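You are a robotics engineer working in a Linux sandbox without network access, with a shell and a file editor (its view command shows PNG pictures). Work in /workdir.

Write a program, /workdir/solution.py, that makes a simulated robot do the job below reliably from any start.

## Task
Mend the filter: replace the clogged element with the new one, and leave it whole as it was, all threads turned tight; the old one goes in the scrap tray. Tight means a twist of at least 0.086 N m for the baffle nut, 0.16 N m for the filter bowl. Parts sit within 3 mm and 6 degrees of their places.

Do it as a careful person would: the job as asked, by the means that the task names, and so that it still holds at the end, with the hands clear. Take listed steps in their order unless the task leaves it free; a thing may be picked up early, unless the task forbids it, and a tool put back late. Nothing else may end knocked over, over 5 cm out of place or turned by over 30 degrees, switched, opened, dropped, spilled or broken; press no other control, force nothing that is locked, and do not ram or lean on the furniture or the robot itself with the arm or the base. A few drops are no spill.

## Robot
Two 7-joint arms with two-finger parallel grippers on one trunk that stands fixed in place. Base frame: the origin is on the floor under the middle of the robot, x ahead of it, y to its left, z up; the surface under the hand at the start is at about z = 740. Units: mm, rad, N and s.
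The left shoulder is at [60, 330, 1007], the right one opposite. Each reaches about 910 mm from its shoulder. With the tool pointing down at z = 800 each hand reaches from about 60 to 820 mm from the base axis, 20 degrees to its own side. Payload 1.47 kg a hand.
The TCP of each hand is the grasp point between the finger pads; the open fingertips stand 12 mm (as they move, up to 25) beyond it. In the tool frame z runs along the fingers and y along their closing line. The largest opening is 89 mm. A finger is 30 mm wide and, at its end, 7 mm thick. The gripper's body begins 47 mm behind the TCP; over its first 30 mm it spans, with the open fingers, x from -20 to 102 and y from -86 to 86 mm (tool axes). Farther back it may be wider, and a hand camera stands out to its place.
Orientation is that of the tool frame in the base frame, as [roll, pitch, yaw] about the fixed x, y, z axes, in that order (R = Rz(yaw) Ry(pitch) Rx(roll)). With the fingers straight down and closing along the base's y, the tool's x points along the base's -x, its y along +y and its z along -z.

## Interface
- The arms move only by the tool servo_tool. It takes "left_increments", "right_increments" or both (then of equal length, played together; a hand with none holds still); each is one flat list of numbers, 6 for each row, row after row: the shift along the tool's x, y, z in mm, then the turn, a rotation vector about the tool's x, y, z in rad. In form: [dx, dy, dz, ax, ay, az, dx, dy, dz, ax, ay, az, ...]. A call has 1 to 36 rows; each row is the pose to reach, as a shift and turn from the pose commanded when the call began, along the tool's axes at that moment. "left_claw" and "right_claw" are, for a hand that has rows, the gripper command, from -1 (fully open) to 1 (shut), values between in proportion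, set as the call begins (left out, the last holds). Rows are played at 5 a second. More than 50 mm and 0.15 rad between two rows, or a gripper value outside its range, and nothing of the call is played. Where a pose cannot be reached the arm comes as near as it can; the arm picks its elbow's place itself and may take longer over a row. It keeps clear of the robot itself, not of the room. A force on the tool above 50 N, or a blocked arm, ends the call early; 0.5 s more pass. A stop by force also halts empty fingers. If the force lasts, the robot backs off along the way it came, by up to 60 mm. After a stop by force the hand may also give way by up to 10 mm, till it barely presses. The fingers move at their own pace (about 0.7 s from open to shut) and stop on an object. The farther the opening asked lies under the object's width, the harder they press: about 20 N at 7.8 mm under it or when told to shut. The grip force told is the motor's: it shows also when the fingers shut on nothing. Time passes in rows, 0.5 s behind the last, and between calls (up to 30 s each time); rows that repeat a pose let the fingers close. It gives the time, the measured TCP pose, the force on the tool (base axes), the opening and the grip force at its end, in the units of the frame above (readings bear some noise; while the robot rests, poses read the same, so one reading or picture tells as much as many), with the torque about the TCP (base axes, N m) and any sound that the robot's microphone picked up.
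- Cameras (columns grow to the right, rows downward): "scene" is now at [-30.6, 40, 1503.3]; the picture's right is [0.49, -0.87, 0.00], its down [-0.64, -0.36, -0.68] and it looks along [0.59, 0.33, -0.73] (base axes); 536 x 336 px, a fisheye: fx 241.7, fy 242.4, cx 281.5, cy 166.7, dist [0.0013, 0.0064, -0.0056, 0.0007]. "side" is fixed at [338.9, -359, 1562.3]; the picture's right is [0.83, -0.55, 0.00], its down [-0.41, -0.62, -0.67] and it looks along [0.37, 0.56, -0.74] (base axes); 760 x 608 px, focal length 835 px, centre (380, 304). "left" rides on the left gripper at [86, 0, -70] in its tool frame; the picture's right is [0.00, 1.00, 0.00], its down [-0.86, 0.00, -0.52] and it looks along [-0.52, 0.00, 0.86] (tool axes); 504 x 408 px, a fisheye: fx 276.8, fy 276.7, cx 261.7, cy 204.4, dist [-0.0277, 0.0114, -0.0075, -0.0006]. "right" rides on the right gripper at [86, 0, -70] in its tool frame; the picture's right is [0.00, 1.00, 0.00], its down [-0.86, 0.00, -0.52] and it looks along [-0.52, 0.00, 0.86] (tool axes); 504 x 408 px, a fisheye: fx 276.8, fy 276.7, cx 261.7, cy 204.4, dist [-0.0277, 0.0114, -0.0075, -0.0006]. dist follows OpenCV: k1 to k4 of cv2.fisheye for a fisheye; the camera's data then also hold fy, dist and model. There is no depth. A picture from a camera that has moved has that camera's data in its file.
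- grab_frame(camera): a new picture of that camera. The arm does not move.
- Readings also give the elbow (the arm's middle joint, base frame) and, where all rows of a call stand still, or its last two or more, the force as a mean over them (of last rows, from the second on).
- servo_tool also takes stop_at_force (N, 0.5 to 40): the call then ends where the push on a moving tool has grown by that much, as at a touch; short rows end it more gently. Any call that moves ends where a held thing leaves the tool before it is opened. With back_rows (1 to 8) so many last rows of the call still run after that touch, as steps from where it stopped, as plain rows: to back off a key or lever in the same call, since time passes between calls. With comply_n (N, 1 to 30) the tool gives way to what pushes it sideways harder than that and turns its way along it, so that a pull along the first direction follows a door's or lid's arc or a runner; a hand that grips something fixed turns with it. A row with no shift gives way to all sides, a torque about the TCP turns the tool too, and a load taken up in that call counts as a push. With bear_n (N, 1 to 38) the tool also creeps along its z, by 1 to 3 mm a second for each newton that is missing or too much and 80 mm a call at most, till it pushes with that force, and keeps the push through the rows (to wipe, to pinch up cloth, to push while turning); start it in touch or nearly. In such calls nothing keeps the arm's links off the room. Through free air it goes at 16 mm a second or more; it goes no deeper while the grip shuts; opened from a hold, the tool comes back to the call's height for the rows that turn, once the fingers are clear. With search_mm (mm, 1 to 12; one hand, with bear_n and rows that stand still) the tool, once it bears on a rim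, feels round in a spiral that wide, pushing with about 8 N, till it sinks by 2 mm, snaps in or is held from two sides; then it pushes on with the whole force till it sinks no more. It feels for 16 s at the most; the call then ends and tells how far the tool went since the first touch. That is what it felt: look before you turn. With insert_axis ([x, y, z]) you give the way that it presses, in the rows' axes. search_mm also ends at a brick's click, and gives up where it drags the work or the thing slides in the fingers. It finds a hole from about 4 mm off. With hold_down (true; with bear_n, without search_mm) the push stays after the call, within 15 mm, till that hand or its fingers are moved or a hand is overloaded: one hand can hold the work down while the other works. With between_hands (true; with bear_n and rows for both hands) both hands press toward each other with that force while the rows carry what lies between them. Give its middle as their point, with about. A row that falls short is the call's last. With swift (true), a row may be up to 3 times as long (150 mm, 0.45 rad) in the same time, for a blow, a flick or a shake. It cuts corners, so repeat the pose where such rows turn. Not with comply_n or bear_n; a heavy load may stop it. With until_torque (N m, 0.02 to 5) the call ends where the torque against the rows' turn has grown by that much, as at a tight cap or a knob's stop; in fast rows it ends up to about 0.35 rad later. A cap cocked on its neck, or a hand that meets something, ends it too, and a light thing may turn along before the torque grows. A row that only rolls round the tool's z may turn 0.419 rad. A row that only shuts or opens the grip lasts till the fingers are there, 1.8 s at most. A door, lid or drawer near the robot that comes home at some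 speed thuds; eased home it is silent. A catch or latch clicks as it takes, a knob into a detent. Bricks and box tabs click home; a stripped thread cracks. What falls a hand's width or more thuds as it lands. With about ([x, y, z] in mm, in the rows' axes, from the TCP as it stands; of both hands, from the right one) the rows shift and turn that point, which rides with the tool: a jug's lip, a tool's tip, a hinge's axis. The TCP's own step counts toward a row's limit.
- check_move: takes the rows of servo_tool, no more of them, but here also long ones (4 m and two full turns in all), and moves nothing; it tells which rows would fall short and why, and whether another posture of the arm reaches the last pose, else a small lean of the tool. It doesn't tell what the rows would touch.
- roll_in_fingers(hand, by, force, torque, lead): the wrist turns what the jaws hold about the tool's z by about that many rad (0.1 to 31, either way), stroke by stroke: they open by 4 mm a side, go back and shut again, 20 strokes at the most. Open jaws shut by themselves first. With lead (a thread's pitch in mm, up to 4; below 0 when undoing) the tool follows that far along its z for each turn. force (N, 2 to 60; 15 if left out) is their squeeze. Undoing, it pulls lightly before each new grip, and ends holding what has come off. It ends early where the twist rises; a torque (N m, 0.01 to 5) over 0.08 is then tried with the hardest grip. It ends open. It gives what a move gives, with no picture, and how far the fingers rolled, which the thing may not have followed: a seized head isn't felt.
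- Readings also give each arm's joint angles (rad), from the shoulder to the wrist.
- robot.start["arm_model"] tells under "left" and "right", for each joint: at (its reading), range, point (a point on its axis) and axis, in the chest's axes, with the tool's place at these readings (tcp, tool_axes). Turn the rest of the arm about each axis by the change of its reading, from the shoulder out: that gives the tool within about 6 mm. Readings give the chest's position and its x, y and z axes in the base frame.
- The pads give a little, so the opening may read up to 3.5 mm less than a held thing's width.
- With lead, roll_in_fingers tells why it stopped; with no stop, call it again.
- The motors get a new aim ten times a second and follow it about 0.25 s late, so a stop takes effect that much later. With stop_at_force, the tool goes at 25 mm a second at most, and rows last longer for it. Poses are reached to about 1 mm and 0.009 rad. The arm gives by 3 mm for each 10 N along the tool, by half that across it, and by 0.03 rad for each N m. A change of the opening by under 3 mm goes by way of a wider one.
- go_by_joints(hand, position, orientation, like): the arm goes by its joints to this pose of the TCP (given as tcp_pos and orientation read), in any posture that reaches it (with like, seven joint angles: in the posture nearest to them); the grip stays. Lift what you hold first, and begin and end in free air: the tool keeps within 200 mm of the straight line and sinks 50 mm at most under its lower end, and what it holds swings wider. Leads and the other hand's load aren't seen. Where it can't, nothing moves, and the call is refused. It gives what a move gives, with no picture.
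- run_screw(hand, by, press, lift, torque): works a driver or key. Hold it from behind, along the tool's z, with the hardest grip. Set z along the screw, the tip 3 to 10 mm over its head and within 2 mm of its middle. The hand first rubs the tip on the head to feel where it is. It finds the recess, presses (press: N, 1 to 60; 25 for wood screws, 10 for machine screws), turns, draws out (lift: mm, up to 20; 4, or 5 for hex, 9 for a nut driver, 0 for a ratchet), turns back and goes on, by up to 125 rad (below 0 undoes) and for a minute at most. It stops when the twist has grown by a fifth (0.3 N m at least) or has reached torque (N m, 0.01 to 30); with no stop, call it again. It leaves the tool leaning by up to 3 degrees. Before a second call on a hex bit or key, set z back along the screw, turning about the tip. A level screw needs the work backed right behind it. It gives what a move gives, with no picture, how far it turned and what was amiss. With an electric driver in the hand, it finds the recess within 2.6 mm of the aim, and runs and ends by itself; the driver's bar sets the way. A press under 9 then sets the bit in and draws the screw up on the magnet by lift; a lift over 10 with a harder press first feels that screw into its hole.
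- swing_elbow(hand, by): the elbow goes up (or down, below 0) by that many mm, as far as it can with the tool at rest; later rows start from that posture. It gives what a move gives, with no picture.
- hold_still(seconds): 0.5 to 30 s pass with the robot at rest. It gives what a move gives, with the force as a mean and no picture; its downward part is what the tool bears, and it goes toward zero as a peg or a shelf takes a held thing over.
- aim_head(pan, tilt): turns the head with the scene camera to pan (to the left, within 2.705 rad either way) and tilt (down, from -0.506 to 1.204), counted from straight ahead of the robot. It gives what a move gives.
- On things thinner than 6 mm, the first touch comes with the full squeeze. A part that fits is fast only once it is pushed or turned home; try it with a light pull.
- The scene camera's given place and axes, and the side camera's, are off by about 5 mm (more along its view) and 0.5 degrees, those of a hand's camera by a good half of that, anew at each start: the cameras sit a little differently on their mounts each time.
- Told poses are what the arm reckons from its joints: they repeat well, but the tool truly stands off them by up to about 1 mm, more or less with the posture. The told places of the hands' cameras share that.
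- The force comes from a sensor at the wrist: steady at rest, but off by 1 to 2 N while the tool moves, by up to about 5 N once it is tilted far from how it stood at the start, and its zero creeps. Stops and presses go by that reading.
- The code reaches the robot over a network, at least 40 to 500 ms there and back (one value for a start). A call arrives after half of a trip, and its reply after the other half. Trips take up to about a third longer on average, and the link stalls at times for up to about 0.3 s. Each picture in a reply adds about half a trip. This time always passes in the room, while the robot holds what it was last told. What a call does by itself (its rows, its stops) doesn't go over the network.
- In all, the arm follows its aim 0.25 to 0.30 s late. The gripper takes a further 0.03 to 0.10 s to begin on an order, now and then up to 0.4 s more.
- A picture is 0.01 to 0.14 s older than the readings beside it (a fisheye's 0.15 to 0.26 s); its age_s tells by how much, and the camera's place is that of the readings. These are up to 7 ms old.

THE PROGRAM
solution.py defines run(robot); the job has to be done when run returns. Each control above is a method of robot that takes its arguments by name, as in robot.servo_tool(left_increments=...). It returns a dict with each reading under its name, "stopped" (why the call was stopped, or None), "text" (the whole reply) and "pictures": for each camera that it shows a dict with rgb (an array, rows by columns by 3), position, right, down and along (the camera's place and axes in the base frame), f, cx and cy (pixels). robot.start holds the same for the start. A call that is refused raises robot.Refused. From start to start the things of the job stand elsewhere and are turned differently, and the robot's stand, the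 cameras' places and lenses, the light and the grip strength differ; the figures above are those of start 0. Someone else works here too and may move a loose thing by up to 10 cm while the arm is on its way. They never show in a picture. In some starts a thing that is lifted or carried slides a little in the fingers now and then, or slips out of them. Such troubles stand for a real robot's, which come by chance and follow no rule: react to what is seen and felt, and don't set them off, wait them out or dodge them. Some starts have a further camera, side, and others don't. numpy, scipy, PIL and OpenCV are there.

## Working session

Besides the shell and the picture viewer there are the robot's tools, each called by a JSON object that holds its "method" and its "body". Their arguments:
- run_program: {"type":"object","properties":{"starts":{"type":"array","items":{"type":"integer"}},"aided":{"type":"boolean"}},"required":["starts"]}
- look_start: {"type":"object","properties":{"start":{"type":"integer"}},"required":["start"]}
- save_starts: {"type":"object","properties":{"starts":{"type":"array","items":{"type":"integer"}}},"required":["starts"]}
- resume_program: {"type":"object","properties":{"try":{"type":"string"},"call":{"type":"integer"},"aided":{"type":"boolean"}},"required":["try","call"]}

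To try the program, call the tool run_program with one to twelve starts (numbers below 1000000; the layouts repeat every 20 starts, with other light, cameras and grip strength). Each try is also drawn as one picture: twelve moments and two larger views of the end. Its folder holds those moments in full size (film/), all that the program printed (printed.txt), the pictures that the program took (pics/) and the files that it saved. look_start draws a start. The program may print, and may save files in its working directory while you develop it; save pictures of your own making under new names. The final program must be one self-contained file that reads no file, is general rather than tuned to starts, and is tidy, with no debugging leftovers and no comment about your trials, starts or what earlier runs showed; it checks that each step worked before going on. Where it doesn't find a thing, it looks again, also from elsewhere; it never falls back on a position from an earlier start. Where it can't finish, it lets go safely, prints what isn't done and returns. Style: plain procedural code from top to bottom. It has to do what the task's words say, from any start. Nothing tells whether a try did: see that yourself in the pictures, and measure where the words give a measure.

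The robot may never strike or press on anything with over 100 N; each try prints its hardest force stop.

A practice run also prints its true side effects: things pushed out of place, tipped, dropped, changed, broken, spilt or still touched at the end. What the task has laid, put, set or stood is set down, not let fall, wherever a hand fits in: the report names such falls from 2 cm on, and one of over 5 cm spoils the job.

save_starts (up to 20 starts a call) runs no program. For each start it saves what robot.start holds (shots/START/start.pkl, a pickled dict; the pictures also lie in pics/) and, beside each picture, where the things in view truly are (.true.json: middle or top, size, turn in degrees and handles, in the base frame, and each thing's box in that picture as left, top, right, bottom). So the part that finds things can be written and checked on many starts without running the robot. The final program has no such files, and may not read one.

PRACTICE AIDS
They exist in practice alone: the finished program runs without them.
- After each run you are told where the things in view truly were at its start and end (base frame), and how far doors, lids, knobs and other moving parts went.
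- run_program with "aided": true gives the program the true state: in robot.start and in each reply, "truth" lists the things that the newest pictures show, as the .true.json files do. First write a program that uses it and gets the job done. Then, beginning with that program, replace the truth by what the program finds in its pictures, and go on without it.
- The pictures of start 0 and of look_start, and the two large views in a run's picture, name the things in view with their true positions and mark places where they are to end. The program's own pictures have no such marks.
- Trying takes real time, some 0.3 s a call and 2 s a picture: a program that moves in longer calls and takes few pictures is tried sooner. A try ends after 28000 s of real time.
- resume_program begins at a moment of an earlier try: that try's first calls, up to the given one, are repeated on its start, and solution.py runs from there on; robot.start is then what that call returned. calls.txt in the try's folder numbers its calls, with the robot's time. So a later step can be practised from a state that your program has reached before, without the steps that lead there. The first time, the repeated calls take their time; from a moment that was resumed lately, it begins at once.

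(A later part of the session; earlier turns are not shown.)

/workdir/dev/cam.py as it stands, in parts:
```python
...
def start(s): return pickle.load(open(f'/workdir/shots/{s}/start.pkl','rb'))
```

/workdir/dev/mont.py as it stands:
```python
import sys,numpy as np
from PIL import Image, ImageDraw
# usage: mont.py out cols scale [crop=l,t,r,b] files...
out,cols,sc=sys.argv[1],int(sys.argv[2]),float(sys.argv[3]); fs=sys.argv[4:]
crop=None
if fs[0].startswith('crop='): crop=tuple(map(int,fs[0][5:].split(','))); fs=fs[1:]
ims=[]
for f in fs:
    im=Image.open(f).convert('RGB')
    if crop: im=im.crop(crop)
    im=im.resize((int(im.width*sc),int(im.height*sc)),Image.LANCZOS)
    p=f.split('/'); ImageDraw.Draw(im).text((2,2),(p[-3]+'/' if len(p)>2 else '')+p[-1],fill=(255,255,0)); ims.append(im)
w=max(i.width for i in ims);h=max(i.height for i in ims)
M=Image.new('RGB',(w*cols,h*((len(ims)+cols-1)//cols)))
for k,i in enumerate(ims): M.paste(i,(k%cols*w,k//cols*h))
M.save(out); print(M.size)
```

```bash
cd /workdir; cat dev/lib1.py dev/e7.py; nproc; free -g; python3 -c "import cv2,scipy,numpy;print(cv2.__version__,scipy.__version__,numpy.__version__)"
```

```text
import numpy as np, cv2, pickle, sys
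from scipy.spatial.transform import Rotation as Rot
S={}; T={}
class Stop(Exception): pass
def note(r):
    for t in r.get('truth',[]):
        if 'centre' in t: T[t['name']]=t
def pose(h='left'):
    r=S['r']; return np.array(r[h+'_tcp_pos'],float),Rot.from_euler('xyz',r[h+'_orientation']).as_matrix()
def rec(r,tag='',cmd=None):
    S['r']=r; note(r); h='left'
    p,R=pose(); e=''
    if cmd is None or 'cmd' not in S: S['cmd']=(p,R)
    else:
        d=p-cmd[0]; a=Rot.from_matrix(R@cmd[1].T).as_rotvec(); e='err %s %s'%(np.round(d,1),np.round(a*1e3).astype(int))
        k=np.where(np.abs(d)>1.2,1,.25); ka=np.where(np.abs(a)>.012,1,.25)
        S['cmd']=(cmd[0]+k*d,Rot.from_rotvec(ka*a).as_matrix()@cmd[1])
    ih=''
    if S.get('held') in T:
        t=T[S['held']]; ih='IN %s %s %s'%(np.round(R.T@(np.array(t['centre'])-p)).astype(int),t['yaw'],t['tilt'])
    print(tag,'t',r['time'],'p',r[h+'_tcp_pos'],e,'F',r[h+'_contact_force'],'Mz',r[h+'_moment'][2],'w',r[h+'_width'],'g',r[h+'_grasp_force'],'j7',r[h+'_joint angles'][6],'el',np.round(r['left_elbow']).astype(int),ih,(r['stopped'] or '')[11:70])
    extra=[l for l in r['text'].split('\n') if not l.startswith(('time','left','right','chest','head','stopped in','hardest','stops so'))]
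    if extra: print('   X',extra)
    if r['stopped'] and 'changed by as' not in r['stopped'] and 'torque grew' not in r['stopped']: print('   STOP',r['stopped']); raise Stop
    return r
def down(yaw,tilt=0):
    return Rot.from_euler('z',yaw).as_matrix()@np.diag([-1.,1,-1])@Rot.from_euler('y',tilt).as_matrix()
def claw(w): return float(np.clip(1-2*w/89,-1,1))
def play(rows,tag,w=None,**kw):
    p,R=S['cmd']; l=rows[-1]
    if w is not None: kw['left_claw']=claw(w)
    return rec(S['robot'].servo_tool(left_increments=[float(x) for x in np.ravel(rows)],**kw),tag,(p+R@l[:3],R@Rot.from_rotvec(l[3:]).as_matrix()))
def move(p,R=None,step=40,w=None,tag='move',**kw):
    p0,R0=S['cmd']
    if R is None: R=R0
    d=R0.T@(np.array(p,float)-p0); a=Rot.from_matrix(R0.T@R).as_rotvec()
    n=int(min(36,max(1,np.ceil(np.linalg.norm(d)/step),np.ceil(np.linalg.norm(a)/0.14))))
    return play([np.r_[d,a]*(i+1)/n for i in range(n)],tag,w,**kw)
def grip(w,**kw): return play([np.zeros(6)],'grip %s'%w,w,**kw)
def spin(a,dz=0,rate=0.41,wait=0,w=None,**kw):
    n=int(np.ceil(abs(a)/rate-1e-6))
    return play([np.zeros(6)]*wait+[np.array([0,0,-dz,0,0,-a])*(i+1)/n for i in range(n)],'spin %.2f'%a,w,**kw)
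def up(dz,**kw): return move(S['cmd'][0]+[0,0,dz],tag='up %.1f'%dz,**kw)
def look(c='left',tag=''):
    r=S['robot'].grab_frame(camera=c); note(r)
    S.setdefault('log',[]).append(dict(tag=tag,cam=c,pic=r['pictures'][c],pose=pose(),w=S['r']['left_width'],truth=dict(T)))
    print('   T',tag,[(n[:3],[int(x) for x in t['centre']],t['tilt']) for n,t in T.items() if n.split()[-1] in ('bowl','nut','element') or n=='scrap tray'])
def xy(n): return np.array(T[n]['centre'][:2],float)
def yaw_now():
    p,R=S['cmd']; cur=np.arctan2(-R[1,0],-R[0,0]); return cur+2*np.pi*np.round((S['r']['left_joint angles'][6]+2.7-cur)/(2*np.pi))
def elbow():
    e=np.array(S['r']['left_elbow']); sh=np.array([60,330,1007.]); p,R=pose(); w=p-247*R[:,2]-sh; w[:2]*=1-76/np.linalg.norm(w[:2]); u=w/np.linalg.norm(w)
    s=np.cross(u,[0,0,1.]); s/=np.linalg.norm(s); t=np.cross(s,u); d=e-sh
    a=np.arctan2(d@s,d@t); r=np.hypot(d@s,d@t)
    if a<0.35 or a>1.0:
        print('   swivel',a); rec(S['robot'].swing_elbow(hand='left',by=float(r*t[2]*(np.cos(.6)-np.cos(a)))),'swing',S['cmd'])
def go(p,y,w=None):
    p0=S['cmd'][0]; y0=yaw_now(); p=np.array(p,float)
    n=int(max(1,np.ceil(np.linalg.norm(p-p0)/200),np.ceil(abs(y-y0)/2)))
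    for i in range(1,n+1):
        yy=y0+(y-y0)*i/n
        if abs(y-y0)>.3: spin((y-y0)/n)
        move(p0+(p-p0)*i/n,down(yy),w=w); elbow()
Y0,Y1=0.6,4.7
def undo(c,z,pitch,w,name,extra):
    go([*c,900],Y0,w=w+20); move([*c,z+25],down(Y0)); look(tag='pre '+name); move([*c,z],down(Y0),step=5,stop_at_force=5); S['held']=name
    for i in range(14):
        grip(0)
        if i==0:
            look(tag='held '+name)
            for k in range(4): spin(.04)
            spin(Y1-Y0-.16,dz=pitch*(Y1-Y0)/6.283)
        else: spin(Y1-Y0,dz=pitch*(Y1-Y0)/6.283)
        z+=pitch*(Y1-Y0)/6.283
        r=move([*c,z+6],down(Y1),step=1.5,stop_at_force=4)
        if not r['stopped']: break
        spin(Y0-Y1,w=w+16,wait=3); move([*c,z],down(Y0))
    move([*c,z+extra],down(Y1),step=6); look(tag='held '+name)
def put(q,z,y,name):
    zz=pose()[0][2]
    go([*q,zz],y); move([*q,z+20],down(y)); up(-30,step=2,stop_at_force=2); S['held']=None
    grip(S['r']['left_width']+22); up(60); look(tag='put '+name); move([*q,900],down(y))
def pick(name,z,w,y,zup):
    for k in range(3):
        q=xy(name); go([*q,900],y,w=w+25); look(tag='over '+name)
        if np.linalg.norm(xy(name)-q)>2: print('MOVED1',name); S['robot'].hold_still(seconds=2); look(tag='moved'); continue
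        move([*q,z+(65 if w>40 else 45)],down(y)); look(tag='near '+name)
        if np.linalg.norm(xy(name)-q)>2: print('MOVED2',name); move([*q,900]); continue
        break
    move([*q,z],down(y),step=5,stop_at_force=4); S['held']=name; grip(0); look(tag='held '+name)
    move([*q,zup],down(y),step=20)
def screw(c,z,pitch,w,name,tq):
    zz=pose()[0][2]
    go([*c,zz],Y1); move([*c,zz-3],down(Y1)); look(tag='held '+name)
    move([*c,z],down(Y1),step=3,stop_at_force=2)
    play([np.zeros(6)]*5,'bear',bear_n=3); S['cmd']=pose()
    z=pose()[0][2]
    for i in range(14):
        r=spin(Y0-Y1,dz=-pitch*(Y1-Y0)/6.283,until_torque=0.08); z-=pitch*(Y1-yaw_now())/6.283
        if r['stopped']:
            for k in range(12):
                r=spin(-0.06,rate=0.03)
                if r['left_moment'][2]>tq or (k>2 and r['left_moment'][2]<.05): break
            if r['left_moment'][2]>tq: break
        spin(Y1-yaw_now(),w=w+16,wait=3); move([*c,z],down(Y1)); grip(0)
    S['held']=None; grip(w+20); move([*c,905]); look(tag='done '+name)
def run(robot):
    so=sys.stdout; sys.stdout=open('log.txt','w'); res='DONE'
    try: job(robot)
    except Stop:
        res='STOP '+str(S['r']['stopped'])
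        look(tag='lost0'); rec(robot.hold_still(seconds=2),'hold'); look(tag='lost1')
        p,R=pose(); move([p[0],p[1],1000],w=89); look(tag='lost2'); go([S['c'][0]-30,S['c'][1]+100,1020],.3); look(tag='lost3')
        if S.get('held'):
            q=xy(S['held'])
            if np.hypot(q[0]-60,q[1]-330)<660 and q[0]<S['c'][0]+100 and q[1]<S['c'][1]+350:
                for y in (.3,1.5,2.7): go([*q,900],y); look(tag='lost4')
    finally:
        pickle.dump(S['log'],open('log.pkl','wb')); sys.stdout.close(); sys.stdout=so; print(res)
def job(robot):
    S['robot']=robot; rec(robot.start)
    c=S['c']=xy('filter bowl')
    p,R=pose('right'); d=R.T@(np.array([330,-330,1080])-p); robot.servo_tool(right_increments=[float(x) for i in range(8) for x in (*(d*(i+1)/8),0,0,0)])
    rec(robot.go_by_joints(hand='left',position=[450,150,1080],orientation=[np.pi,0,.3-np.pi],like=[2.0,0.5,-1.6,1.85,0.5,1.4,-2.6]),'gbj'); look(tag='survey')
    go([c[0]-20,c[1]+200,1020],0.3); look(tag='survey')
    go([*c,1000],0.3); look(tag='survey')
    go([*c,1000],2.7); look(tag='survey')
    print('CARD',T.get('leaflet'))
    for y in (Y1,3.3,2.0,Y0): go([*c,900],y); look(tag='cal')
    obst=[(xy(n),r) for n,r in [('filter bowl',80),('new element',15),('scrap tray',78)]]+[(c+[-70,160],50)]
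    spots=[]
    for k in range(2):
        cand=[c+[a,b] for a in range(-180,0,10) for b in range(-60,330,10)]
        cand=[q for q in cand if all(np.linalg.norm(q-o)>r+60 for o,r in obst)]
        q=min(cand,key=lambda q:np.linalg.norm(q-c)); spots.append(q); obst.append((q,80))
    def lost(n):
        if S['r']['left_width']<10: print('LOST',n); raise Stop
    undo(c,835,3,51,'filter bowl',68); lost('bowl'); put(spots[1],791,1.57,'filter bowl')
    undo(c,848.5,1,23,'baffle nut',35); lost('nut'); put(spots[0],770.5,1.57,'baffle nut')
    go([*c,900],1.57,w=45); move([*c,850]); look(tag='pre old'); move([*c,824],down(1.57),step=4,stop_at_force=4); S['held']='clogged element'; grip(0)
    up(65,step=6); look(tag='held old'); lost('old')
    q=xy('scrap tray'); go([*q,889],0.3); look(tag='tray')
    if np.linalg.norm(xy('scrap tray')-q)>2: print('MOVED tray')
    put(xy('scrap tray'),784,0.3,'clogged element')
    e=xy('new element')-c
    y=1.57 if e[1]<50 or abs(e[0])>60 else 0.3
    pick('new element',780,25,y,895); go([*c,895],y); move([*c,885],down(y)); look(tag='held new'); lost('new')
    move([*c,820],down(y),step=3,stop_at_force=2); play([np.zeros(6)]*5,'bear',bear_n=3); S['cmd']=pose(); S['held']=None
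    grip(45); move([*c,870]); look(tag='seated'); move([*c,900])
    pick('baffle nut',770.5,23,1.57,885); screw(c,848,1,23,'baffle nut',.14)
    pick('filter bowl',791,51,1.57,915); screw(c,835,3,51,'filter bowl',.25)
2
               total        used        free      shared  buff/cache   available
Mem:               3           0           3           0           0           3
Swap:              0           0           0
4.12.0 1.16.1 2.3.5
```

View /workdir/start0/pics/000_side.png

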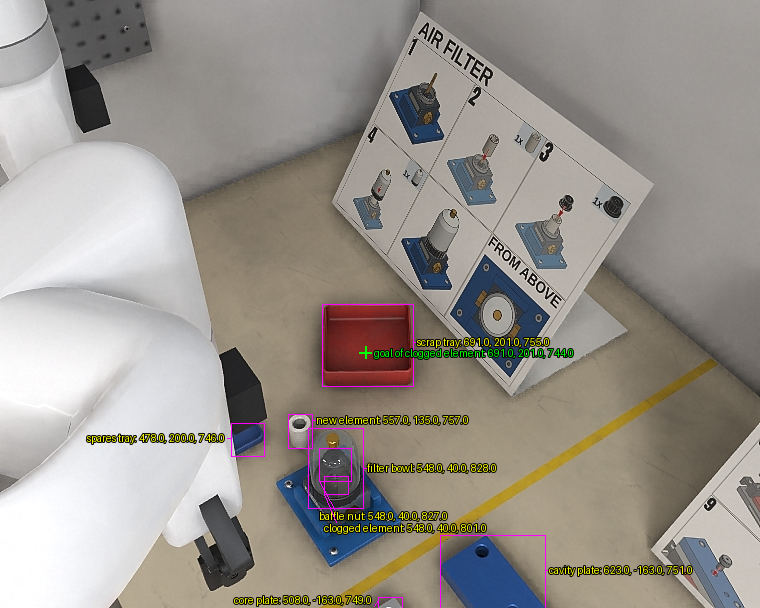

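```bash
cd /workdir; ls runs/008_start6 runs/008_start6/pics | head -80; cat shots/0/pics/*side.true.json | head -c 3000; python3 - <<'E'
import pickle
s=pickle.load(open('shots/0/start.pkl','rb'))
print(s.keys()); print(s['arm_model']['left']); print({k:(v if k!='rgb' else v.shape) for k,v in s['pictures']['left'].items()})
E
```

```text
runs/008_start6:
calls.txt
film
film.png
log.pkl
log.txt
pics
printed.txt
solution.py

runs/008_start6/pics:
000_left.json
000_left.png
000_right.json
000_right.png
000_scene.json
000_scene.png
000_side.json
000_side.png
004_left.json
004_left.png
006_left.json
006_left.png
011_left.json
011_left.png
018_left.json
018_left.png
025_left.json
025_left.png
028_left.json
028_left.png
033_left.json
033_left.png
037_left.json
037_left.png
040_left.json
040_left.png
044_left.json
044_left.png
074_left.json
074_left.png
085_left.json
085_left.png
091_left.json
091_left.png
095_left.json
095_left.png
158_left.json
158_left.png
168_left.json
168_left.png
173_left.json
173_left.png
177_left.json
177_left.png
181_left.json
181_left.png
187_left.json
187_left.png
195_left.json
195_left.png
197_left.json
197_left.png
200_left.json
200_left.png
205_left.json
205_left.png
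210_left.json
210_left.png
214_left.json
214_left.png
216_left.json
216_left.png
219_left.json
219_left.png
228_left.json
228_left.png
275_left.json
275_left.png
281_left.json
{"time_s": 0.0, "things": [{"name": "new element", "centre": [557.0, 135.0, 757.0], "size": [25.0, 25.0, 34.0], "yaw": 148.0, "tilt": 0, "foot_top_z": [740.0, 774.0], "box": [288, 414, 312, 448]}, {"name": "baffle nut", "centre": [548.0, 40.0, 827.0], "size": [32.0, 32.0, 18.0], "yaw": -90.0, "tilt": 0, "foot_top_z": [818.0, 836.0], "box": [319, 448, 351, 481]}, {"name": "filter bowl", "centre": [548.0, 40.0, 828.0], "size": [55.0, 55.0, 88.0], "yaw": -90.0, "tilt": 0, "foot_top_z": [784.0, 872.0], "box": [308, 428, 363, 508]}, {"name": "clogged element", "centre": [548.0, 40.0, 801.0], "size": [25.0, 25.0, 34.0], "yaw": -90.0, "tilt": 0, "foot_top_z": [784.0, 818.0], "box": [324, 476, 348, 494]}, {"name": "scrap tray", "top": [691.0, 201.0, 744.0], "size": [104.0, 104.0], "yaw": -123.0}, {"name": "ejector plate", "centre": [393.0, -173.0, 772.0], "size": [100.0, 52.0, 63.0], "yaw": -90.0, "tilt": 0, "foot_top_z": [740.0, 803.0]}, {"name": "core plate", "centre": [508.0, -163.0, 749.0], "size": [156.0, 58.0, 18.0], "yaw": -90.0, "tilt": 0, "foot_top_z": [740.0, 758.0], "box": [378, 597, 402, 608]}, {"name": "spares tray", "centre": [478.0, 200.0, 746.0], "size": [90.0, 90.0, 12.0], "yaw": -90.0, "tilt": 0, "foot_top_z": [740.0, 752.0], "box": [231, 423, 264, 456]}, {"name": "cavity plate", "centre": [623.0, -163.0, 751.0], "size": [156.0, 58.0, 22.0], "yaw": -90.0, "tilt": 0, "foot_top_z": [740.0, 762.0], "box": [440, 535, 545, 608]}, {"name": "scrap tray", "centre": [691.0, 201.0, 755.0], "size": [110.0, 110.0, 30.0], "yaw": -123.0, "tilt": 0, "foot_top_z": [740.0, 770.0], "box": [322, 304, 413, 386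]}]}dict_keys(['stopped', 'text', 'time', 'left_tcp_pos', 'left_orientation', 'left_contact_force', 'left_moment', 'left_width', 'left_grasp_force', 'left_joint angles', 'left_elbow', 'right_tcp_pos', 'right_orientation', 'right_contact_force', 'right_moment', 'right_width', 'right_grasp_force', 'right_joint angles', 'right_elbow', 'chest position', 'chest axes', 'head pan, tilt', 'pictures', 'arm_model'])
{'at': [0.71367, -0.4016, -0.31625, 2.04413, -0.12409, 1.48318, -2.70962], 'range': [[-3.05433, 3.05433], [-2.02458, 2.05949], [-3.05433, 3.05433], [-0.05236, 3.15905], [-3.05433, 3.05433], [-1.65806, 3.10669], [-3.05433, 3.05433]], 'point': [[60.0, 330.0, 0.0], [60.0, 330.0, 0.0], [-26.6, 405.0, 269.7], [18.8, 387.2, 289.2], [338.8, 250.1, 335.4], [338.8, 250.1, 335.4], [407.8, 218.5, 238.3]], 'axis': [[0.0, 0.0, -1.0], [0.6546, 0.756, 0.0], [0.2955, -0.2558, -0.9205], [0.4057, 0.9059, -0.1215], [-0.9045, 0.4171, 0.0889], [0.4189, 0.908, 0.0018], [0.0005, -0.0023, 1.0]], 'slides': [False, False, False, False, False, False, False], 'tcp': [407.7, 218.8, 88.5], 'tool_axes': [[-1.0, 0.0003, 0.0005], [0.0003, 1.0, 0.0023], [-0.0005, 0.0023, -1.0]]}
{'position': array([ 321.3,  219.3, 1165.4]), 'right': array([0.001 , 1.    , 0.0016]), 'down': array([ 0.856 , -0.0016,  0.517 ]), 'along': array([ 5.17e-01,  8.00e-04, -8.56e-01]), 'f': 276.8, 'cx': 261.7, 'cy': 204.4, 'fy': 276.7, 'dist': array([-0.0277,  0.0114, -0.0075, -0.0006]), 'model': 'fisheye', 'age_s': 0.21, 'rgb': (408, 504, 3)}
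```

```bash
cd /workdir; cat > dev/logm.py <<'E'
import sys,pickle,numpy as np
from PIL import Image, ImageDraw
# logm.py out cols scale tagprefix(|sep) logs...
out,cols,sc,tags=sys.argv[1],int(sys.argv[2]),float(sys.argv[3]),sys.argv[4].split('|')
ims=[]
for f in sys.argv[5:]:
    for i,e in enumerate(pickle.load(open(f+'/log.pkl','rb'))):
        if any(e['tag'].startswith(t) or t==str(i) for t in tags):
            im=Image.fromarray(e['pic']['rgb']); im=im.resize((int(im.width*sc),int(im.height*sc)),Image.LANCZOS)
            ImageDraw.Draw(im).text((2,2),f.split('/')[-1]+' %d '%i+e['tag'],fill=(255,255,0)); ims.append(im)
w=max(i.width for i in ims);h=max(i.height for i in ims)
M=Image.new('RGB',(w*cols,h*((len(ims)+cols-1)//cols)))
for k,i in enumerate(ims): M.paste(i,(k%cols*w,k//cols*h))
M.save(out); print(M.size,len(ims))
E
python3 dev/logm.py v/a.png 6 0.62 '' runs/008_start6
```

```text
(1872, 1512) 35
```

View /workdir/v/a.png

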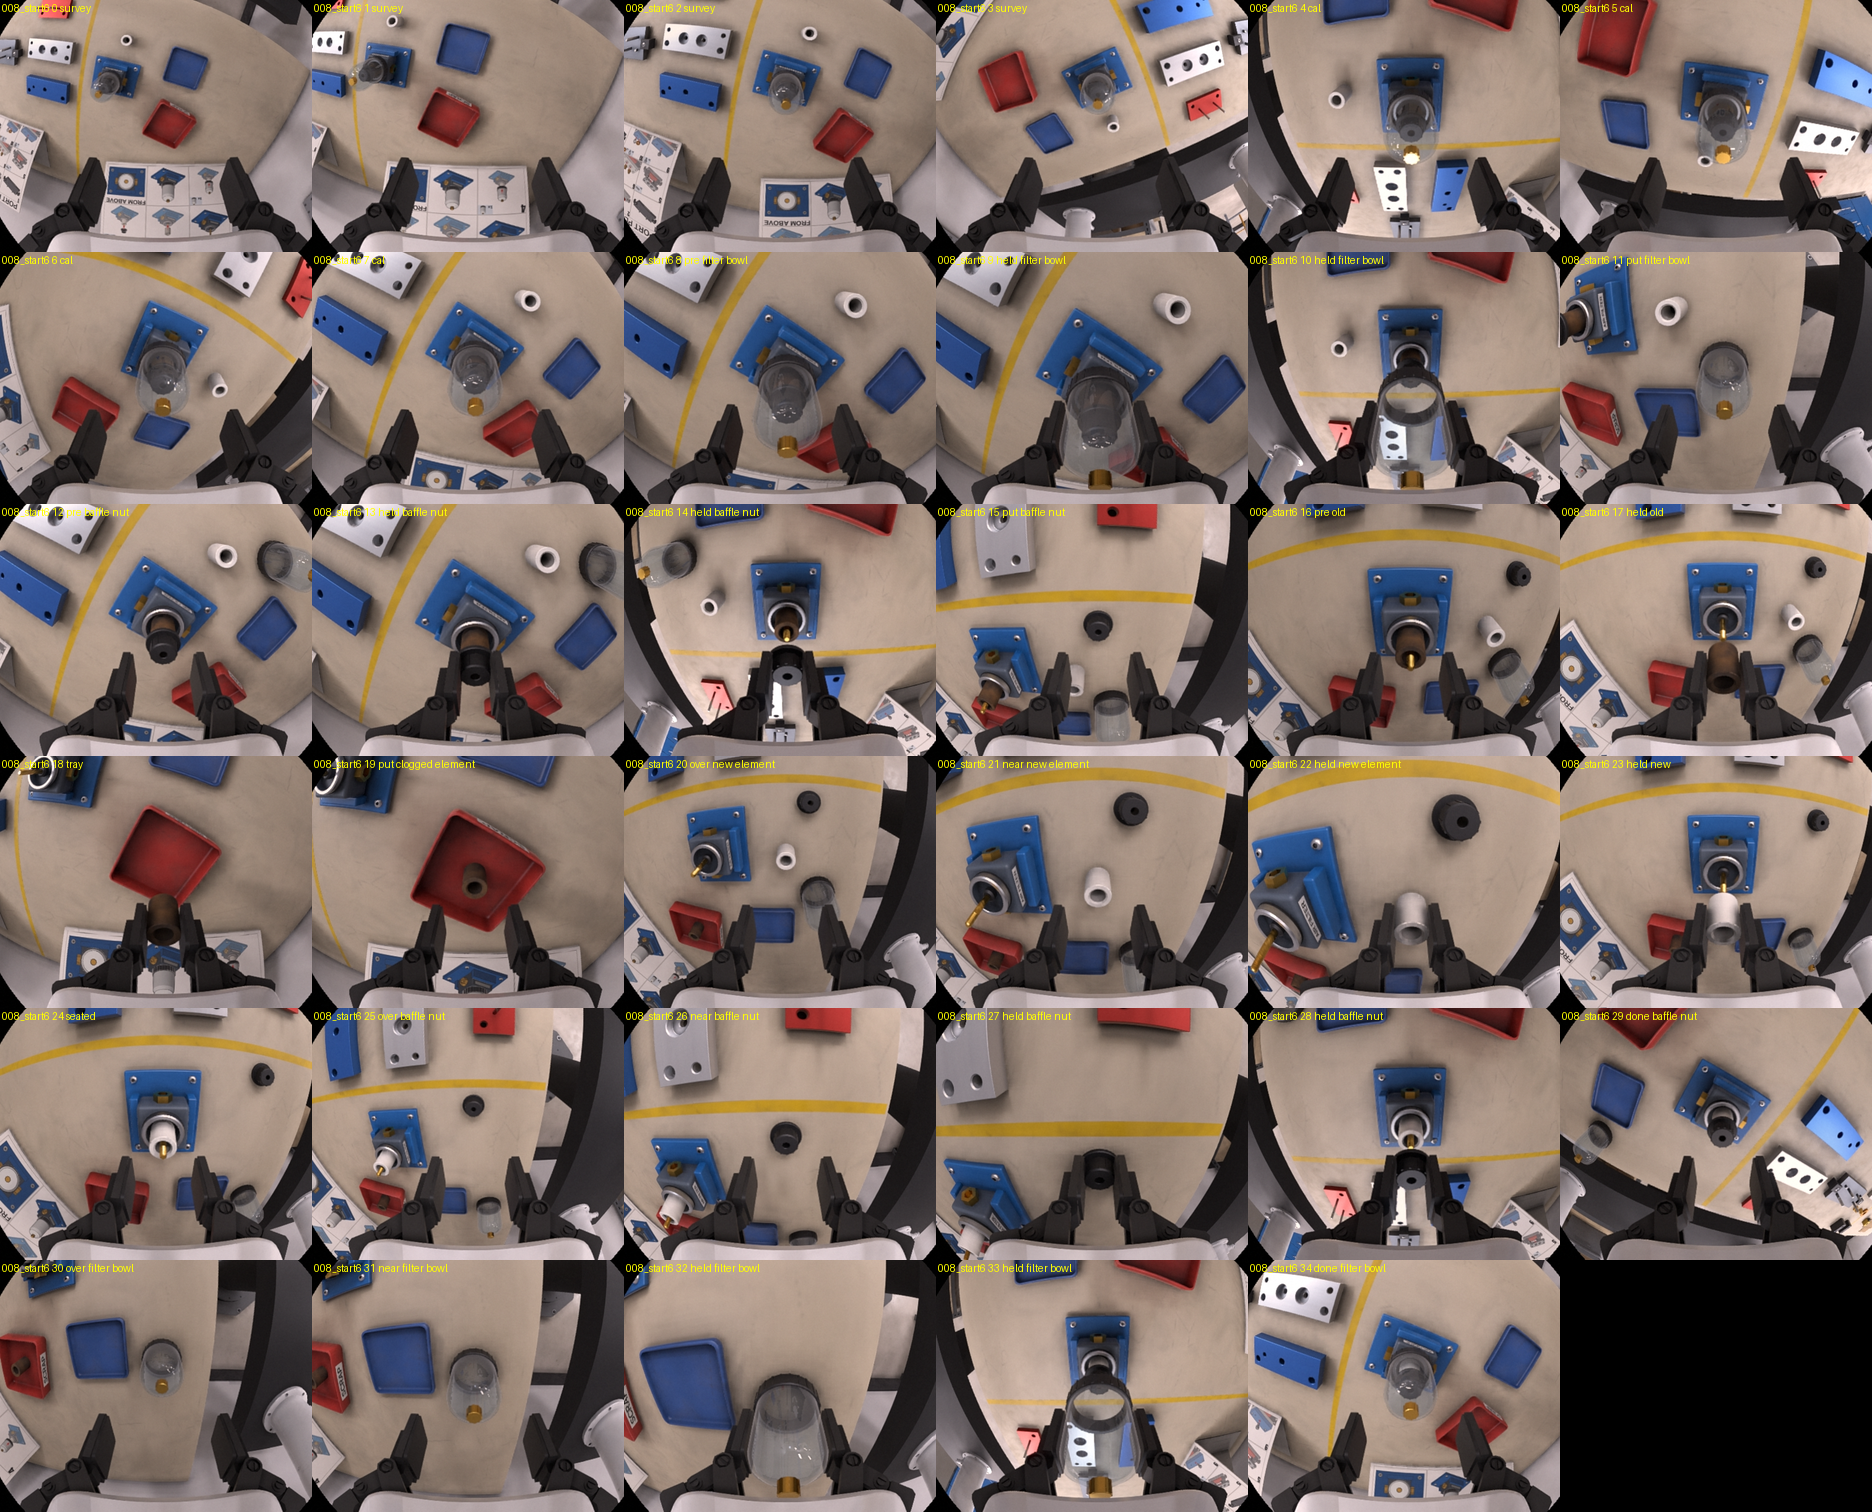

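```bash
cd /workdir; for d in runs/00[678]_*; do python3 - $d <<'E'
import sys,pickle,os
f=sys.argv[1]+'/log.pkl'
if os.path.exists(f):
    try:
        L=pickle.load(open(f,'rb')); print(sys.argv[1],len(L),[e['tag'] for e in L][-4:])
    except Exception as e: print(sys.argv[1],'bad')
E
done; python3 dev/logm.py v/a.png 5 0.75 '2|4' runs/008_start{4,6,7,8,9,10,12,15,16} runs/006_start{1,3}
```

```text
runs/006_start1 34 ['near filter bowl', 'held filter bowl', 'held filter bowl', 'done filter bowl']
runs/006_start3 36 ['near filter bowl', 'held filter bowl', 'held filter bowl', 'done filter bowl']
runs/006_start6 34 ['near filter bowl', 'held filter bowl', 'held filter bowl', 'done filter bowl']
runs/006_start7 16 ['held baffle nut', 'held baffle nut', 'lost', 'lost']
runs/008_start10 17 ['held baffle nut', 'lost0', 'lost1', 'lost2']
runs/008_start12 18 ['lost3', 'lost4', 'lost4', 'lost4']
runs/008_start13 2 ['lost0', 'lost1']
runs/008_start15 33 ['done baffle nut', 'lost0', 'lost1', 'lost2']
runs/008_start16 27 ['held new', 'lost0', 'lost1', 'lost2']
runs/008_start2 4 ['lost0', 'lost1', 'lost2', 'lost3']
runs/008_start4 5 ['lost0', 'lost1', 'lost2', 'lost3']
runs/008_start5 4 ['lost0', 'lost1', 'lost2', 'lost3']
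runs/008_start6 35 ['near filter bowl', 'held filter bowl', 'held filter bowl', 'done filter bowl']
runs/008_start7 14 ['held filter bowl', 'lost0', 'lost1', 'lost2']
runs/008_start8 25 ['lost3', 'lost4', 'lost4', 'lost4']
runs/008_start9 13 ['held filter bowl', 'held filter bowl', 'lost0', 'lost1']
(1890, 1530) 22
```

View /workdir/v/a.png

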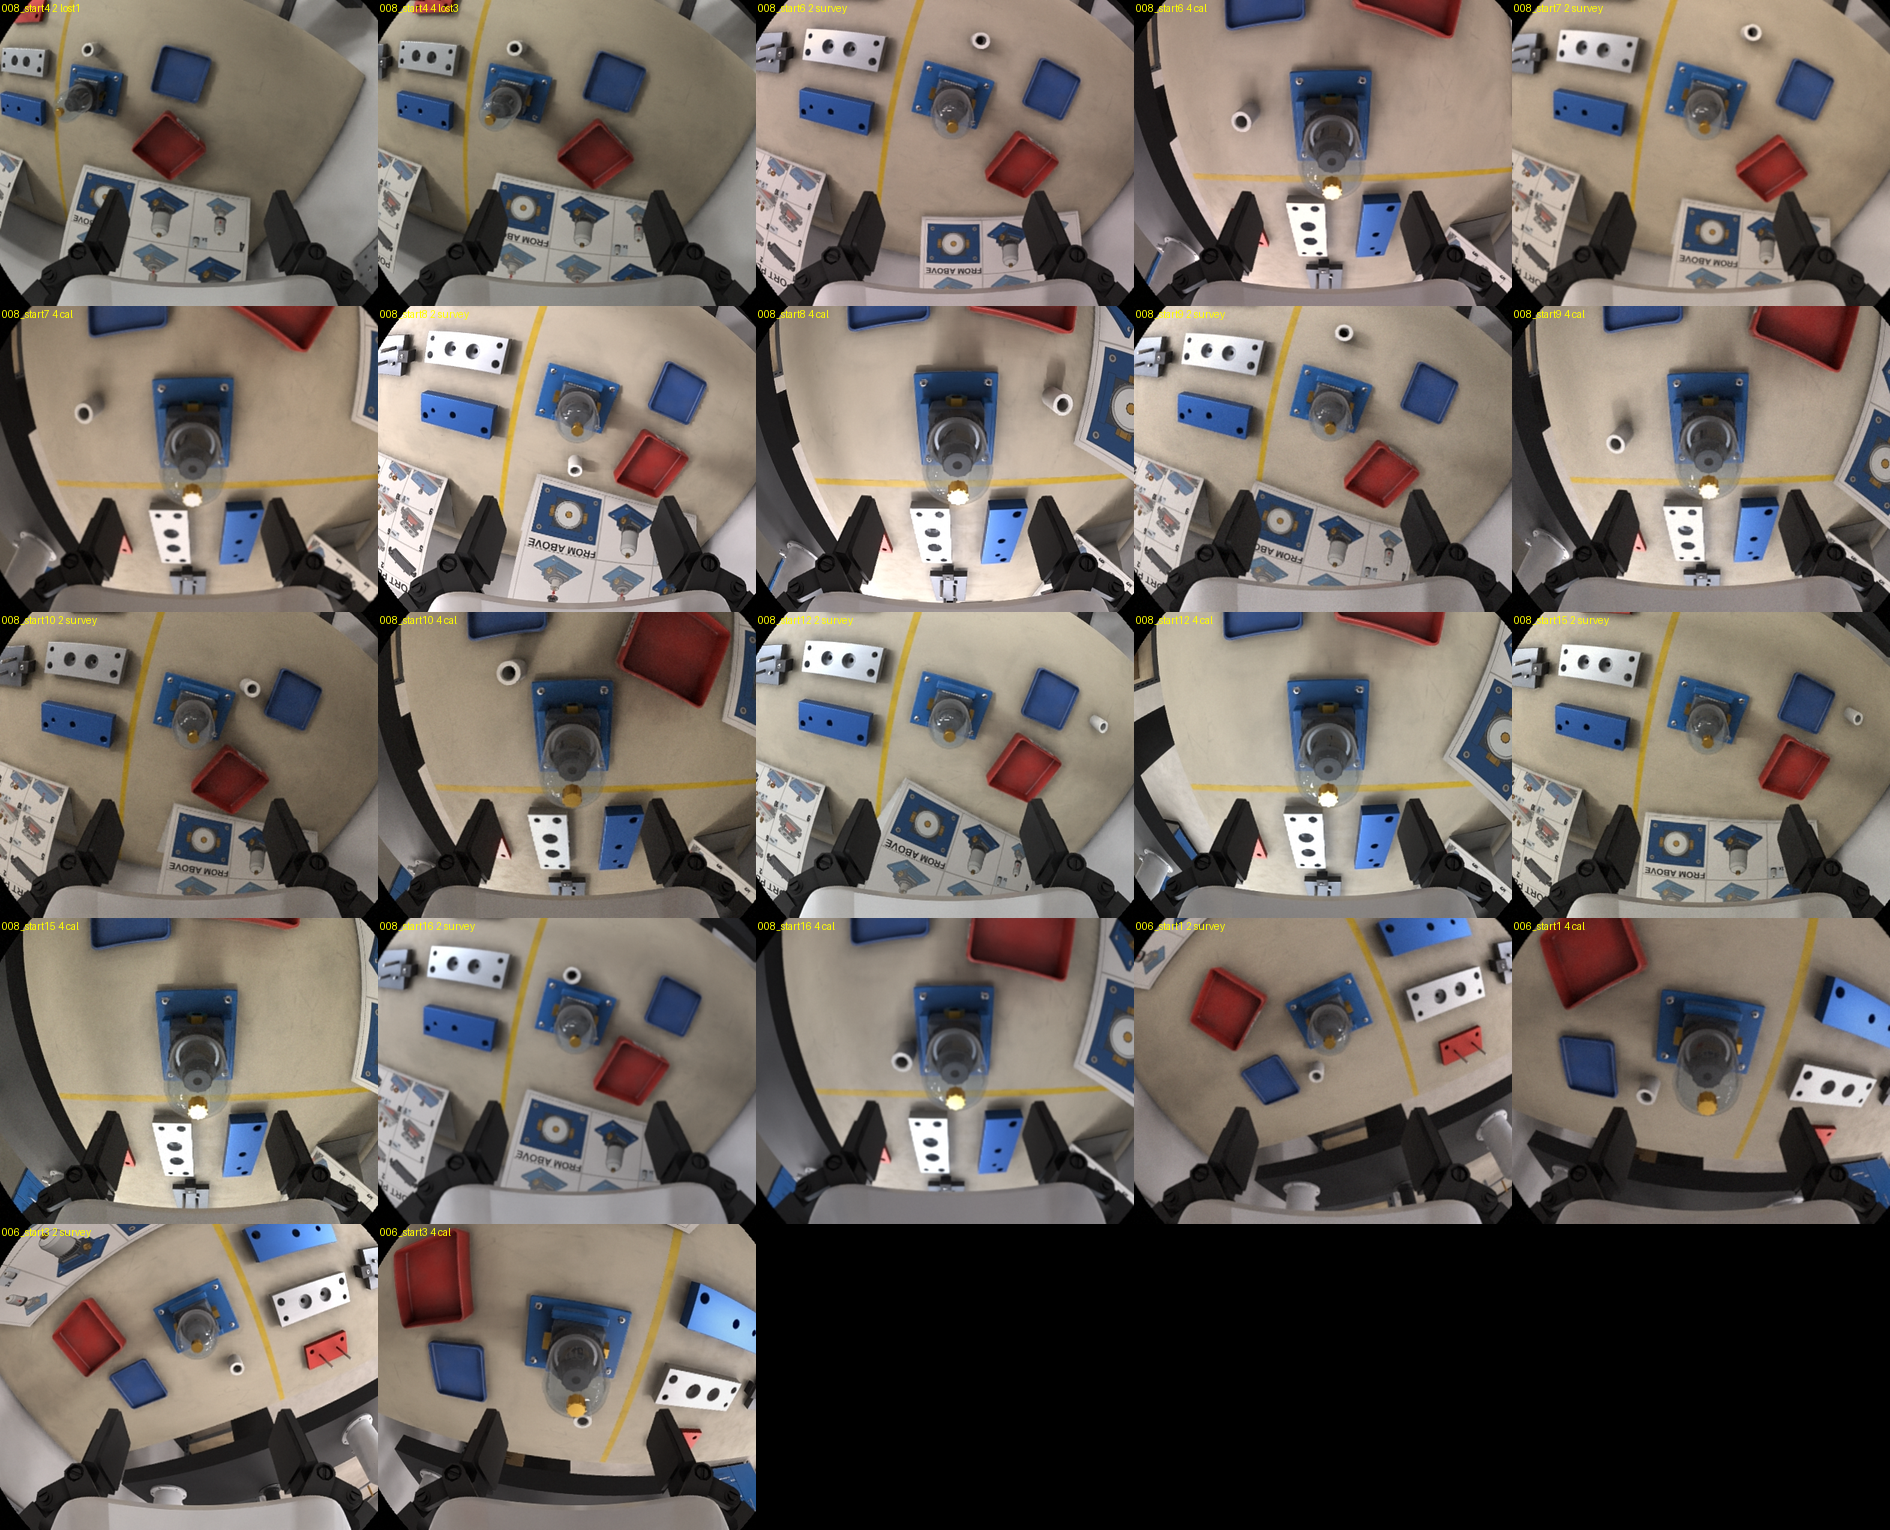

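```bash
cd /workdir; cat runs/008_start8/printed.txt | tail -5; grep -n -B8 -A6 "left the tool" runs/008_start8/log.txt | cut -c1-260 | head -40; for f in runs/008_start*/log.txt runs/006_start*/printed.txt; do echo $f; grep -o "IN \[[^]]*\] [-0-9.]* [0-9]*" $f | awk '{$(NF-1)="";print}' | uniq | tr '\n' ';' | cut -c1-600; echo; done
```

```text
STOP stopped in row 5 (left hand): the held thing left the tool; the commanded pose is now the measured one
148-move t 207.1 p [498.4, 39.5, 899.7] err [ 0.4 -0.5 -0.3] [ 3  4 -4] F [0.2, 0.1, 0.3] Mz 0.01 w 45.4 g 0.0 j7 -1.391 el [ 103  156 1244]  
149-move t 208.2 p [497.2, 39.9, 849.4] err [-0.8 -0.1 -0.6] [ 2  1 -1] F [0.3, 0.0, 0.4] Mz 0.01 w 45.4 g 0.0 j7 -1.429 el [ 112  142 1232]  
150-   T pre old [('new', [611, 74, 757], 0), ('baf', [358, 30, 749], 0), ('fil', [319, 170, 784], 0), ('clo', [498, 40, 801], 0), ('scr', [570, 212, 755], 0)]
151-move t 210.3 p [497.8, 40.0, 824.4] err [-0.2  0.   0.4] [ 3  0 -2] F [0.3, 0.2, 0.3] Mz 0.01 w 45.4 g 0.0 j7 -1.464 el [ 116  132 1222]  
152-grip 0 t 211.3 p [497.8, 40.0, 824.4] err [-0.1  0.   0.3] [ 1  0 -2] F [0.0, 0.2, 0.3] Mz 0.02 w 24.8 g 24.8 j7 -1.464 el [ 116  132 1222] IN [ 0  0 23] -90.0 0 
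153-up 65.0 t 214.2 p [497.9, 40.4, 888.8] err [-0.   0.4 -0.4] [ 1  0 -1] F [0.0, 0.2, 0.0] Mz 0.01 w 24.8 g 25.2 j7 -1.398 el [ 104  154 1243] IN [ 0  0 23] -90.0 0 
154-   T held old [('new', [611, 74, 757], 0), ('baf', [358, 30, 749], 0), ('fil', [319, 170, 784], 0), ('clo', [498, 40, 866], 0), ('scr', [570, 212, 755], 0)]
155-spin -1.27 t 215.7 p [497.7, 39.5, 889.1] err [-0.2 -0.6  0. ] [ 1 -3  4] F [0.3, 0.2, 0.2] Mz 0.01 w 24.8 g 24.8 j7 -2.532 el [ 122  189 1262] IN [ 0  0 23] -162.0 0 
156:move t 218.1 p [570.2, 212.7, 889.1] err [0.2 0.7 0.1] [0 0 1] F [0.0, 0.3, 0.2] Mz 0.01 w 0.0 g 20.5 j7 -2.916 el [ 166  215 1260] IN [  55 -203  136] 88.0 90 row 5 (left hand): the held thing left the tool; the comman
157-   X ['heard: thud']
158:   STOP stopped in row 5 (left hand): the held thing left the tool; the commanded pose is now the measured one
159-   T lost0 [('new', [613, 73, 757], 0), ('baf', [358, 30, 749], 0), ('fil', [319, 170, 784], 0), ('clo', [578, -2, 753], 90), ('scr', [570, 212, 755], 0)]
160-hold t 220.8 p [570.2, 212.7, 889.0]  F [0.1, 0.2, 0.2] Mz 0.01 w 0.0 g 20.2 j7 -2.916 el [ 166  215 1260] IN [  62 -223  136] -92.0 90 
161-   T lost1 [('new', [613, 73, 757], 0), ('baf', [358, 30, 749], 0), ('fil', [319, 170, 784], 0), ('clo', [577, -19, 753], 90), ('scr', [570, 212, 755], 0)]
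162-move t 222.2 p [569.3, 213.1, 1000.1] err [-0.9  0.4  0.1] [-1 -2  0] F [-0.1, 0.0, 0.1] Mz 0.02 w 88.9 g 0.1 j7 -2.815 el [ 145  246 1280] IN [  62 -224  247] -92.0 90 
163-   T lost2 [('new', [613, 73, 757], 0), ('baf', [358, 30, 749], 0), ('fil', [319, 170, 784], 0), ('clo', [577, -19, 753], 90), ('scr', [570, 212, 755], 0)]
164-move t 223.7 p [467.8, 140.4, 1019.7] err [-0.2  0.4 -0.3] [ 0 -2  1] F [0.1, 0.4, -0.1] Mz 0.01 w 88.9 g 0.2 j7 -2.278 el [ 101  357 1301] IN [ -57 -184  267] -92.0 90 
runs/008_start10/log.txt
IN [0 0 7]  0;IN [-1 0 7]  0;IN [1 0 7]  0;IN [0 0 7]  0;IN [ 0 -1 7]  0;IN [1 0 7]  0;IN [1 0 8]  0;IN [2 0 7]  0;IN [1 0 7]  0;IN [0 0 8]  0;IN [1 0 7]  0;IN [-1 0 22]  0;IN [ 0 0 22]  0;IN [ 0 0 21]  0;IN [-1 0 21]  0;IN [-2 0 23]  0;IN [ 0 1 172]  0;IN [ 0 1 171]  0;IN [ -4 -15 180]  0;

runs/008_start12/log.txt
IN [0 0 6]  0;IN [1 0 6]  0;IN [0 0 7]  0;IN [-1 0 7]  0;IN [0 0 7]  0;IN [-1 0 7]  0;IN [ 0 -1 7]  0;IN [0 0 7]  0;IN [1 0 8]  0;IN [0 0 7]  0;IN [0 0 8]  0;IN [1 0 7]  0;IN [0 0 7]  0;IN [1 0 7]  1;IN [ -3 -69 234]  97;IN [-66 9 236]  92;IN [ -5 -7 254]  92;IN [ -2 -9 254]  92;IN [ 1 0 134]  92;IN [ 0 0 134]  92;IN [ 1 0 134]  92;IN [ 0 1 134]  92;IN [ 1 1 134]  92;IN [ 0 1 134]  92;

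runs/008_start13/log.txt

runs/008_start15/log.txt
IN [0 0 7]  0;IN [ 0 -1 7]  0;IN [0 0 7]  0;IN [0 0 6]  0;IN [0 0 7]  0;IN [1 0 6]  0;IN [0 0 6]  0;IN [-1 -1 7]  0;IN [0 0 6]  0;IN [0 1 7]  0;IN [ 0 0 22]  0;IN [ 0 0 21]  0;IN [-1 0 21]  0;IN [ 0 0 21]  0;IN [ 0 0 22]  0;IN [ 0 0 21]  0;IN [ 0 0 23]  0;IN [ 0 0 22]  0;IN [ 0 0 21]  0;IN [ 0 0 22]  0;IN [ 0 0 21]  0;IN [-1 0 21]  0;IN [ 0 0 22]  0;IN [-1 0 22]  0;IN [ 0 0 22]  0;IN [ 0 0 21]  0;IN [ 0 0 22]  0;IN [ 0 -1 21]  0;IN [ 0 0 22]  0;IN [-1 0 21]  0;IN [ 0 0 22]  0;IN [-1 0 21]  0;IN [ 0 0 21]  0;IN [ 0 0 22]  0;IN [ 0 -1 21]  0;IN [-1 0 21]  0;IN [ 0 0 23]  0;IN [ 0 0 22]  0;IN [-1

runs/008_start16/log.txt
IN [0 0 7]  0;IN [1 0 8]  0;IN [1 0 7]  0;IN [0 0 7]  0;IN [ 0 -1 7]  0;IN [0 0 7]  0;IN [0 0 8]  0;IN [0 0 7]  0;IN [0 0 8]  0;IN [0 0 7]  0;IN [1 0 7]  0;IN [0 0 7]  0;IN [ 0 0 21]  0;IN [ 0 0 20]  0;IN [ 0 0 22]  0;IN [ 0 0 23]  0;IN [ 0 0 22]  0;IN [ 0 0 23]  0;IN [ 0 0 22]  0;IN [ 0 0 21]  0;IN [ 0 0 22]  0;IN [ 0 1 21]  0;IN [ 0 0 21]  0;IN [ 0 0 22]  0;IN [ 0 -1 22]  0;IN [ 0 0 21]  0;IN [ 0 0 20]  0;IN [ 1 0 22]  0;IN [ 0 0 22]  0;IN [-1 0 23]  0;IN [ 0 -1 22]  0;IN [ 0 1 21]  0;IN [ 0 0 21]  0;IN [-1 1 22]  0;IN [ 1 1 22]  0;IN [ 1 0 22]  0;IN [ 0 0 22]  0;IN [ 0 0 23]  0;IN [ 1 0 22]

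runs/008_start2/log.txt

runs/008_start4/log.txt

runs/008_start5/log.txt

runs/008_start6/log.txt
IN [0 0 7]  0;IN [1 0 7]  0;IN [1 0 8]  0;IN [0 0 8]  0;IN [1 0 8]  0;IN [0 0 7]  0;IN [1 0 8]  0;IN [0 0 8]  0;IN [0 0 7]  0;IN [0 0 8]  0;IN [1 0 8]  0;IN [0 0 8]  0;IN [0 0 7]  0;IN [-1 0 7]  0;IN [0 0 6]  0;IN [0 0 7]  1;IN [-1 0 6]  0;IN [0 0 6]  0;IN [-1 0 7]  1;IN [0 0 6]  0;IN [ 0 0 22]  0;IN [-1 0 22]  0;IN [ 0 0 22]  0;IN [ 0 0 21]  0;IN [ 0 0 22]  0;IN [-1 0 22]  0;IN [ 1 0 22]  0;IN [ 0 0 22]  0;IN [-1 0 21]  0;IN [-2 0 21]  0;IN [-1 0 21]  0;IN [ 0 -1 21]  0;IN [ 0 0 21]  0;IN [-1 0 22]  0;IN [ 0 -1 22]  0;IN [ 0 0 22]  0;IN [-1 0 22]  0;IN [-1 0 21]  0;IN [ 0 0 22]  0;IN [-1 0 22

runs/008_start7/log.txt
IN [0 0 7]  0;IN [-1 0 6]  0;IN [0 0 7]  0;IN [0 0 8]  0;IN [0 1 8]  0;IN [-1 0 7]  0;IN [0 0 7]  0;IN [0 0 6]  0;IN [0 0 7]  0;IN [1 0 6]  0;IN [0 0 7]  0;IN [0 0 6]  0;IN [1 0 6]  0;IN [-131 -99 223]  83;IN [-137 -88 226]  80;

runs/008_start8/log.txt
IN [0 0 7]  0;IN [0 0 8]  0;IN [0 0 7]  0;IN [0 0 6]  0;IN [0 0 7]  0;IN [-1 0 7]  0;IN [0 0 7]  0;IN [0 0 7]  1;IN [0 1 7]  1;IN [0 0 7]  1;IN [0 0 6]  1;IN [0 1 7]  1;IN [ 0 0 22]  0;IN [ 0 0 21]  0;IN [ 1 0 21]  0;IN [ 0 0 21]  0;IN [ 1 0 21]  0;IN [ 0 0 22]  0;IN [-1 0 22]  0;IN [ 0 0 22]  0;IN [ 0 0 21]  0;IN [ 1 0 21]  0;IN [ 0 0 22]  0;IN [-1 0 22]  0;IN [ 0 0 22]  0;IN [-1 0 22]  0;IN [ 0 0 21]  0;IN [-1 0 22]  0;IN [ 0 0 22]  0;IN [ 0 0 21]  0;IN [ 1 0 23]  0;IN [ 0 0 23]  0;IN [ 0 0 22]  0;IN [ 0 0 23]  0;IN [ 0 0 22]  0;IN [-1 0 22]  0;IN [-1 0 21]  0;IN [ 0 0 21]  0;IN [-1 0 21]  0

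runs/008_start9/log.txt
IN [-1 0 7]  0;IN [0 0 7]  0;IN [-1 0 7]  0;IN [1 1 7]  0;IN [1 0 7]  0;IN [0 0 7]  0;IN [1 1 7]  0;IN [1 0 7]  0;IN [1 0 8]  0;IN [1 1 7]  0;IN [1 0 7]  0;IN [0 0 7]  0;IN [1 0 7]  0;IN [-49 78 138]  116;

runs/006_start1/printed.txt

runs/006_start3/printed.txt

runs/006_start6/printed.txt

runs/006_start7/printed.txt
```

```bash
cd /workdir; ls runs/008_start6/film; python3 dev/mont.py v/a.png 3 0.8 $(ls runs/008_start6/film/* | sed -n '3p;4p;6p;7p;8p;11p')
```

```text
00_0s.png
01_23s.png
02_49s.png
03_70s.png
04_95s.png
05_121s.png
06_149s.png
07_189s.png
08_233s.png
09_290s.png
10_365s.png
11_448s.png
(1536, 640)
```

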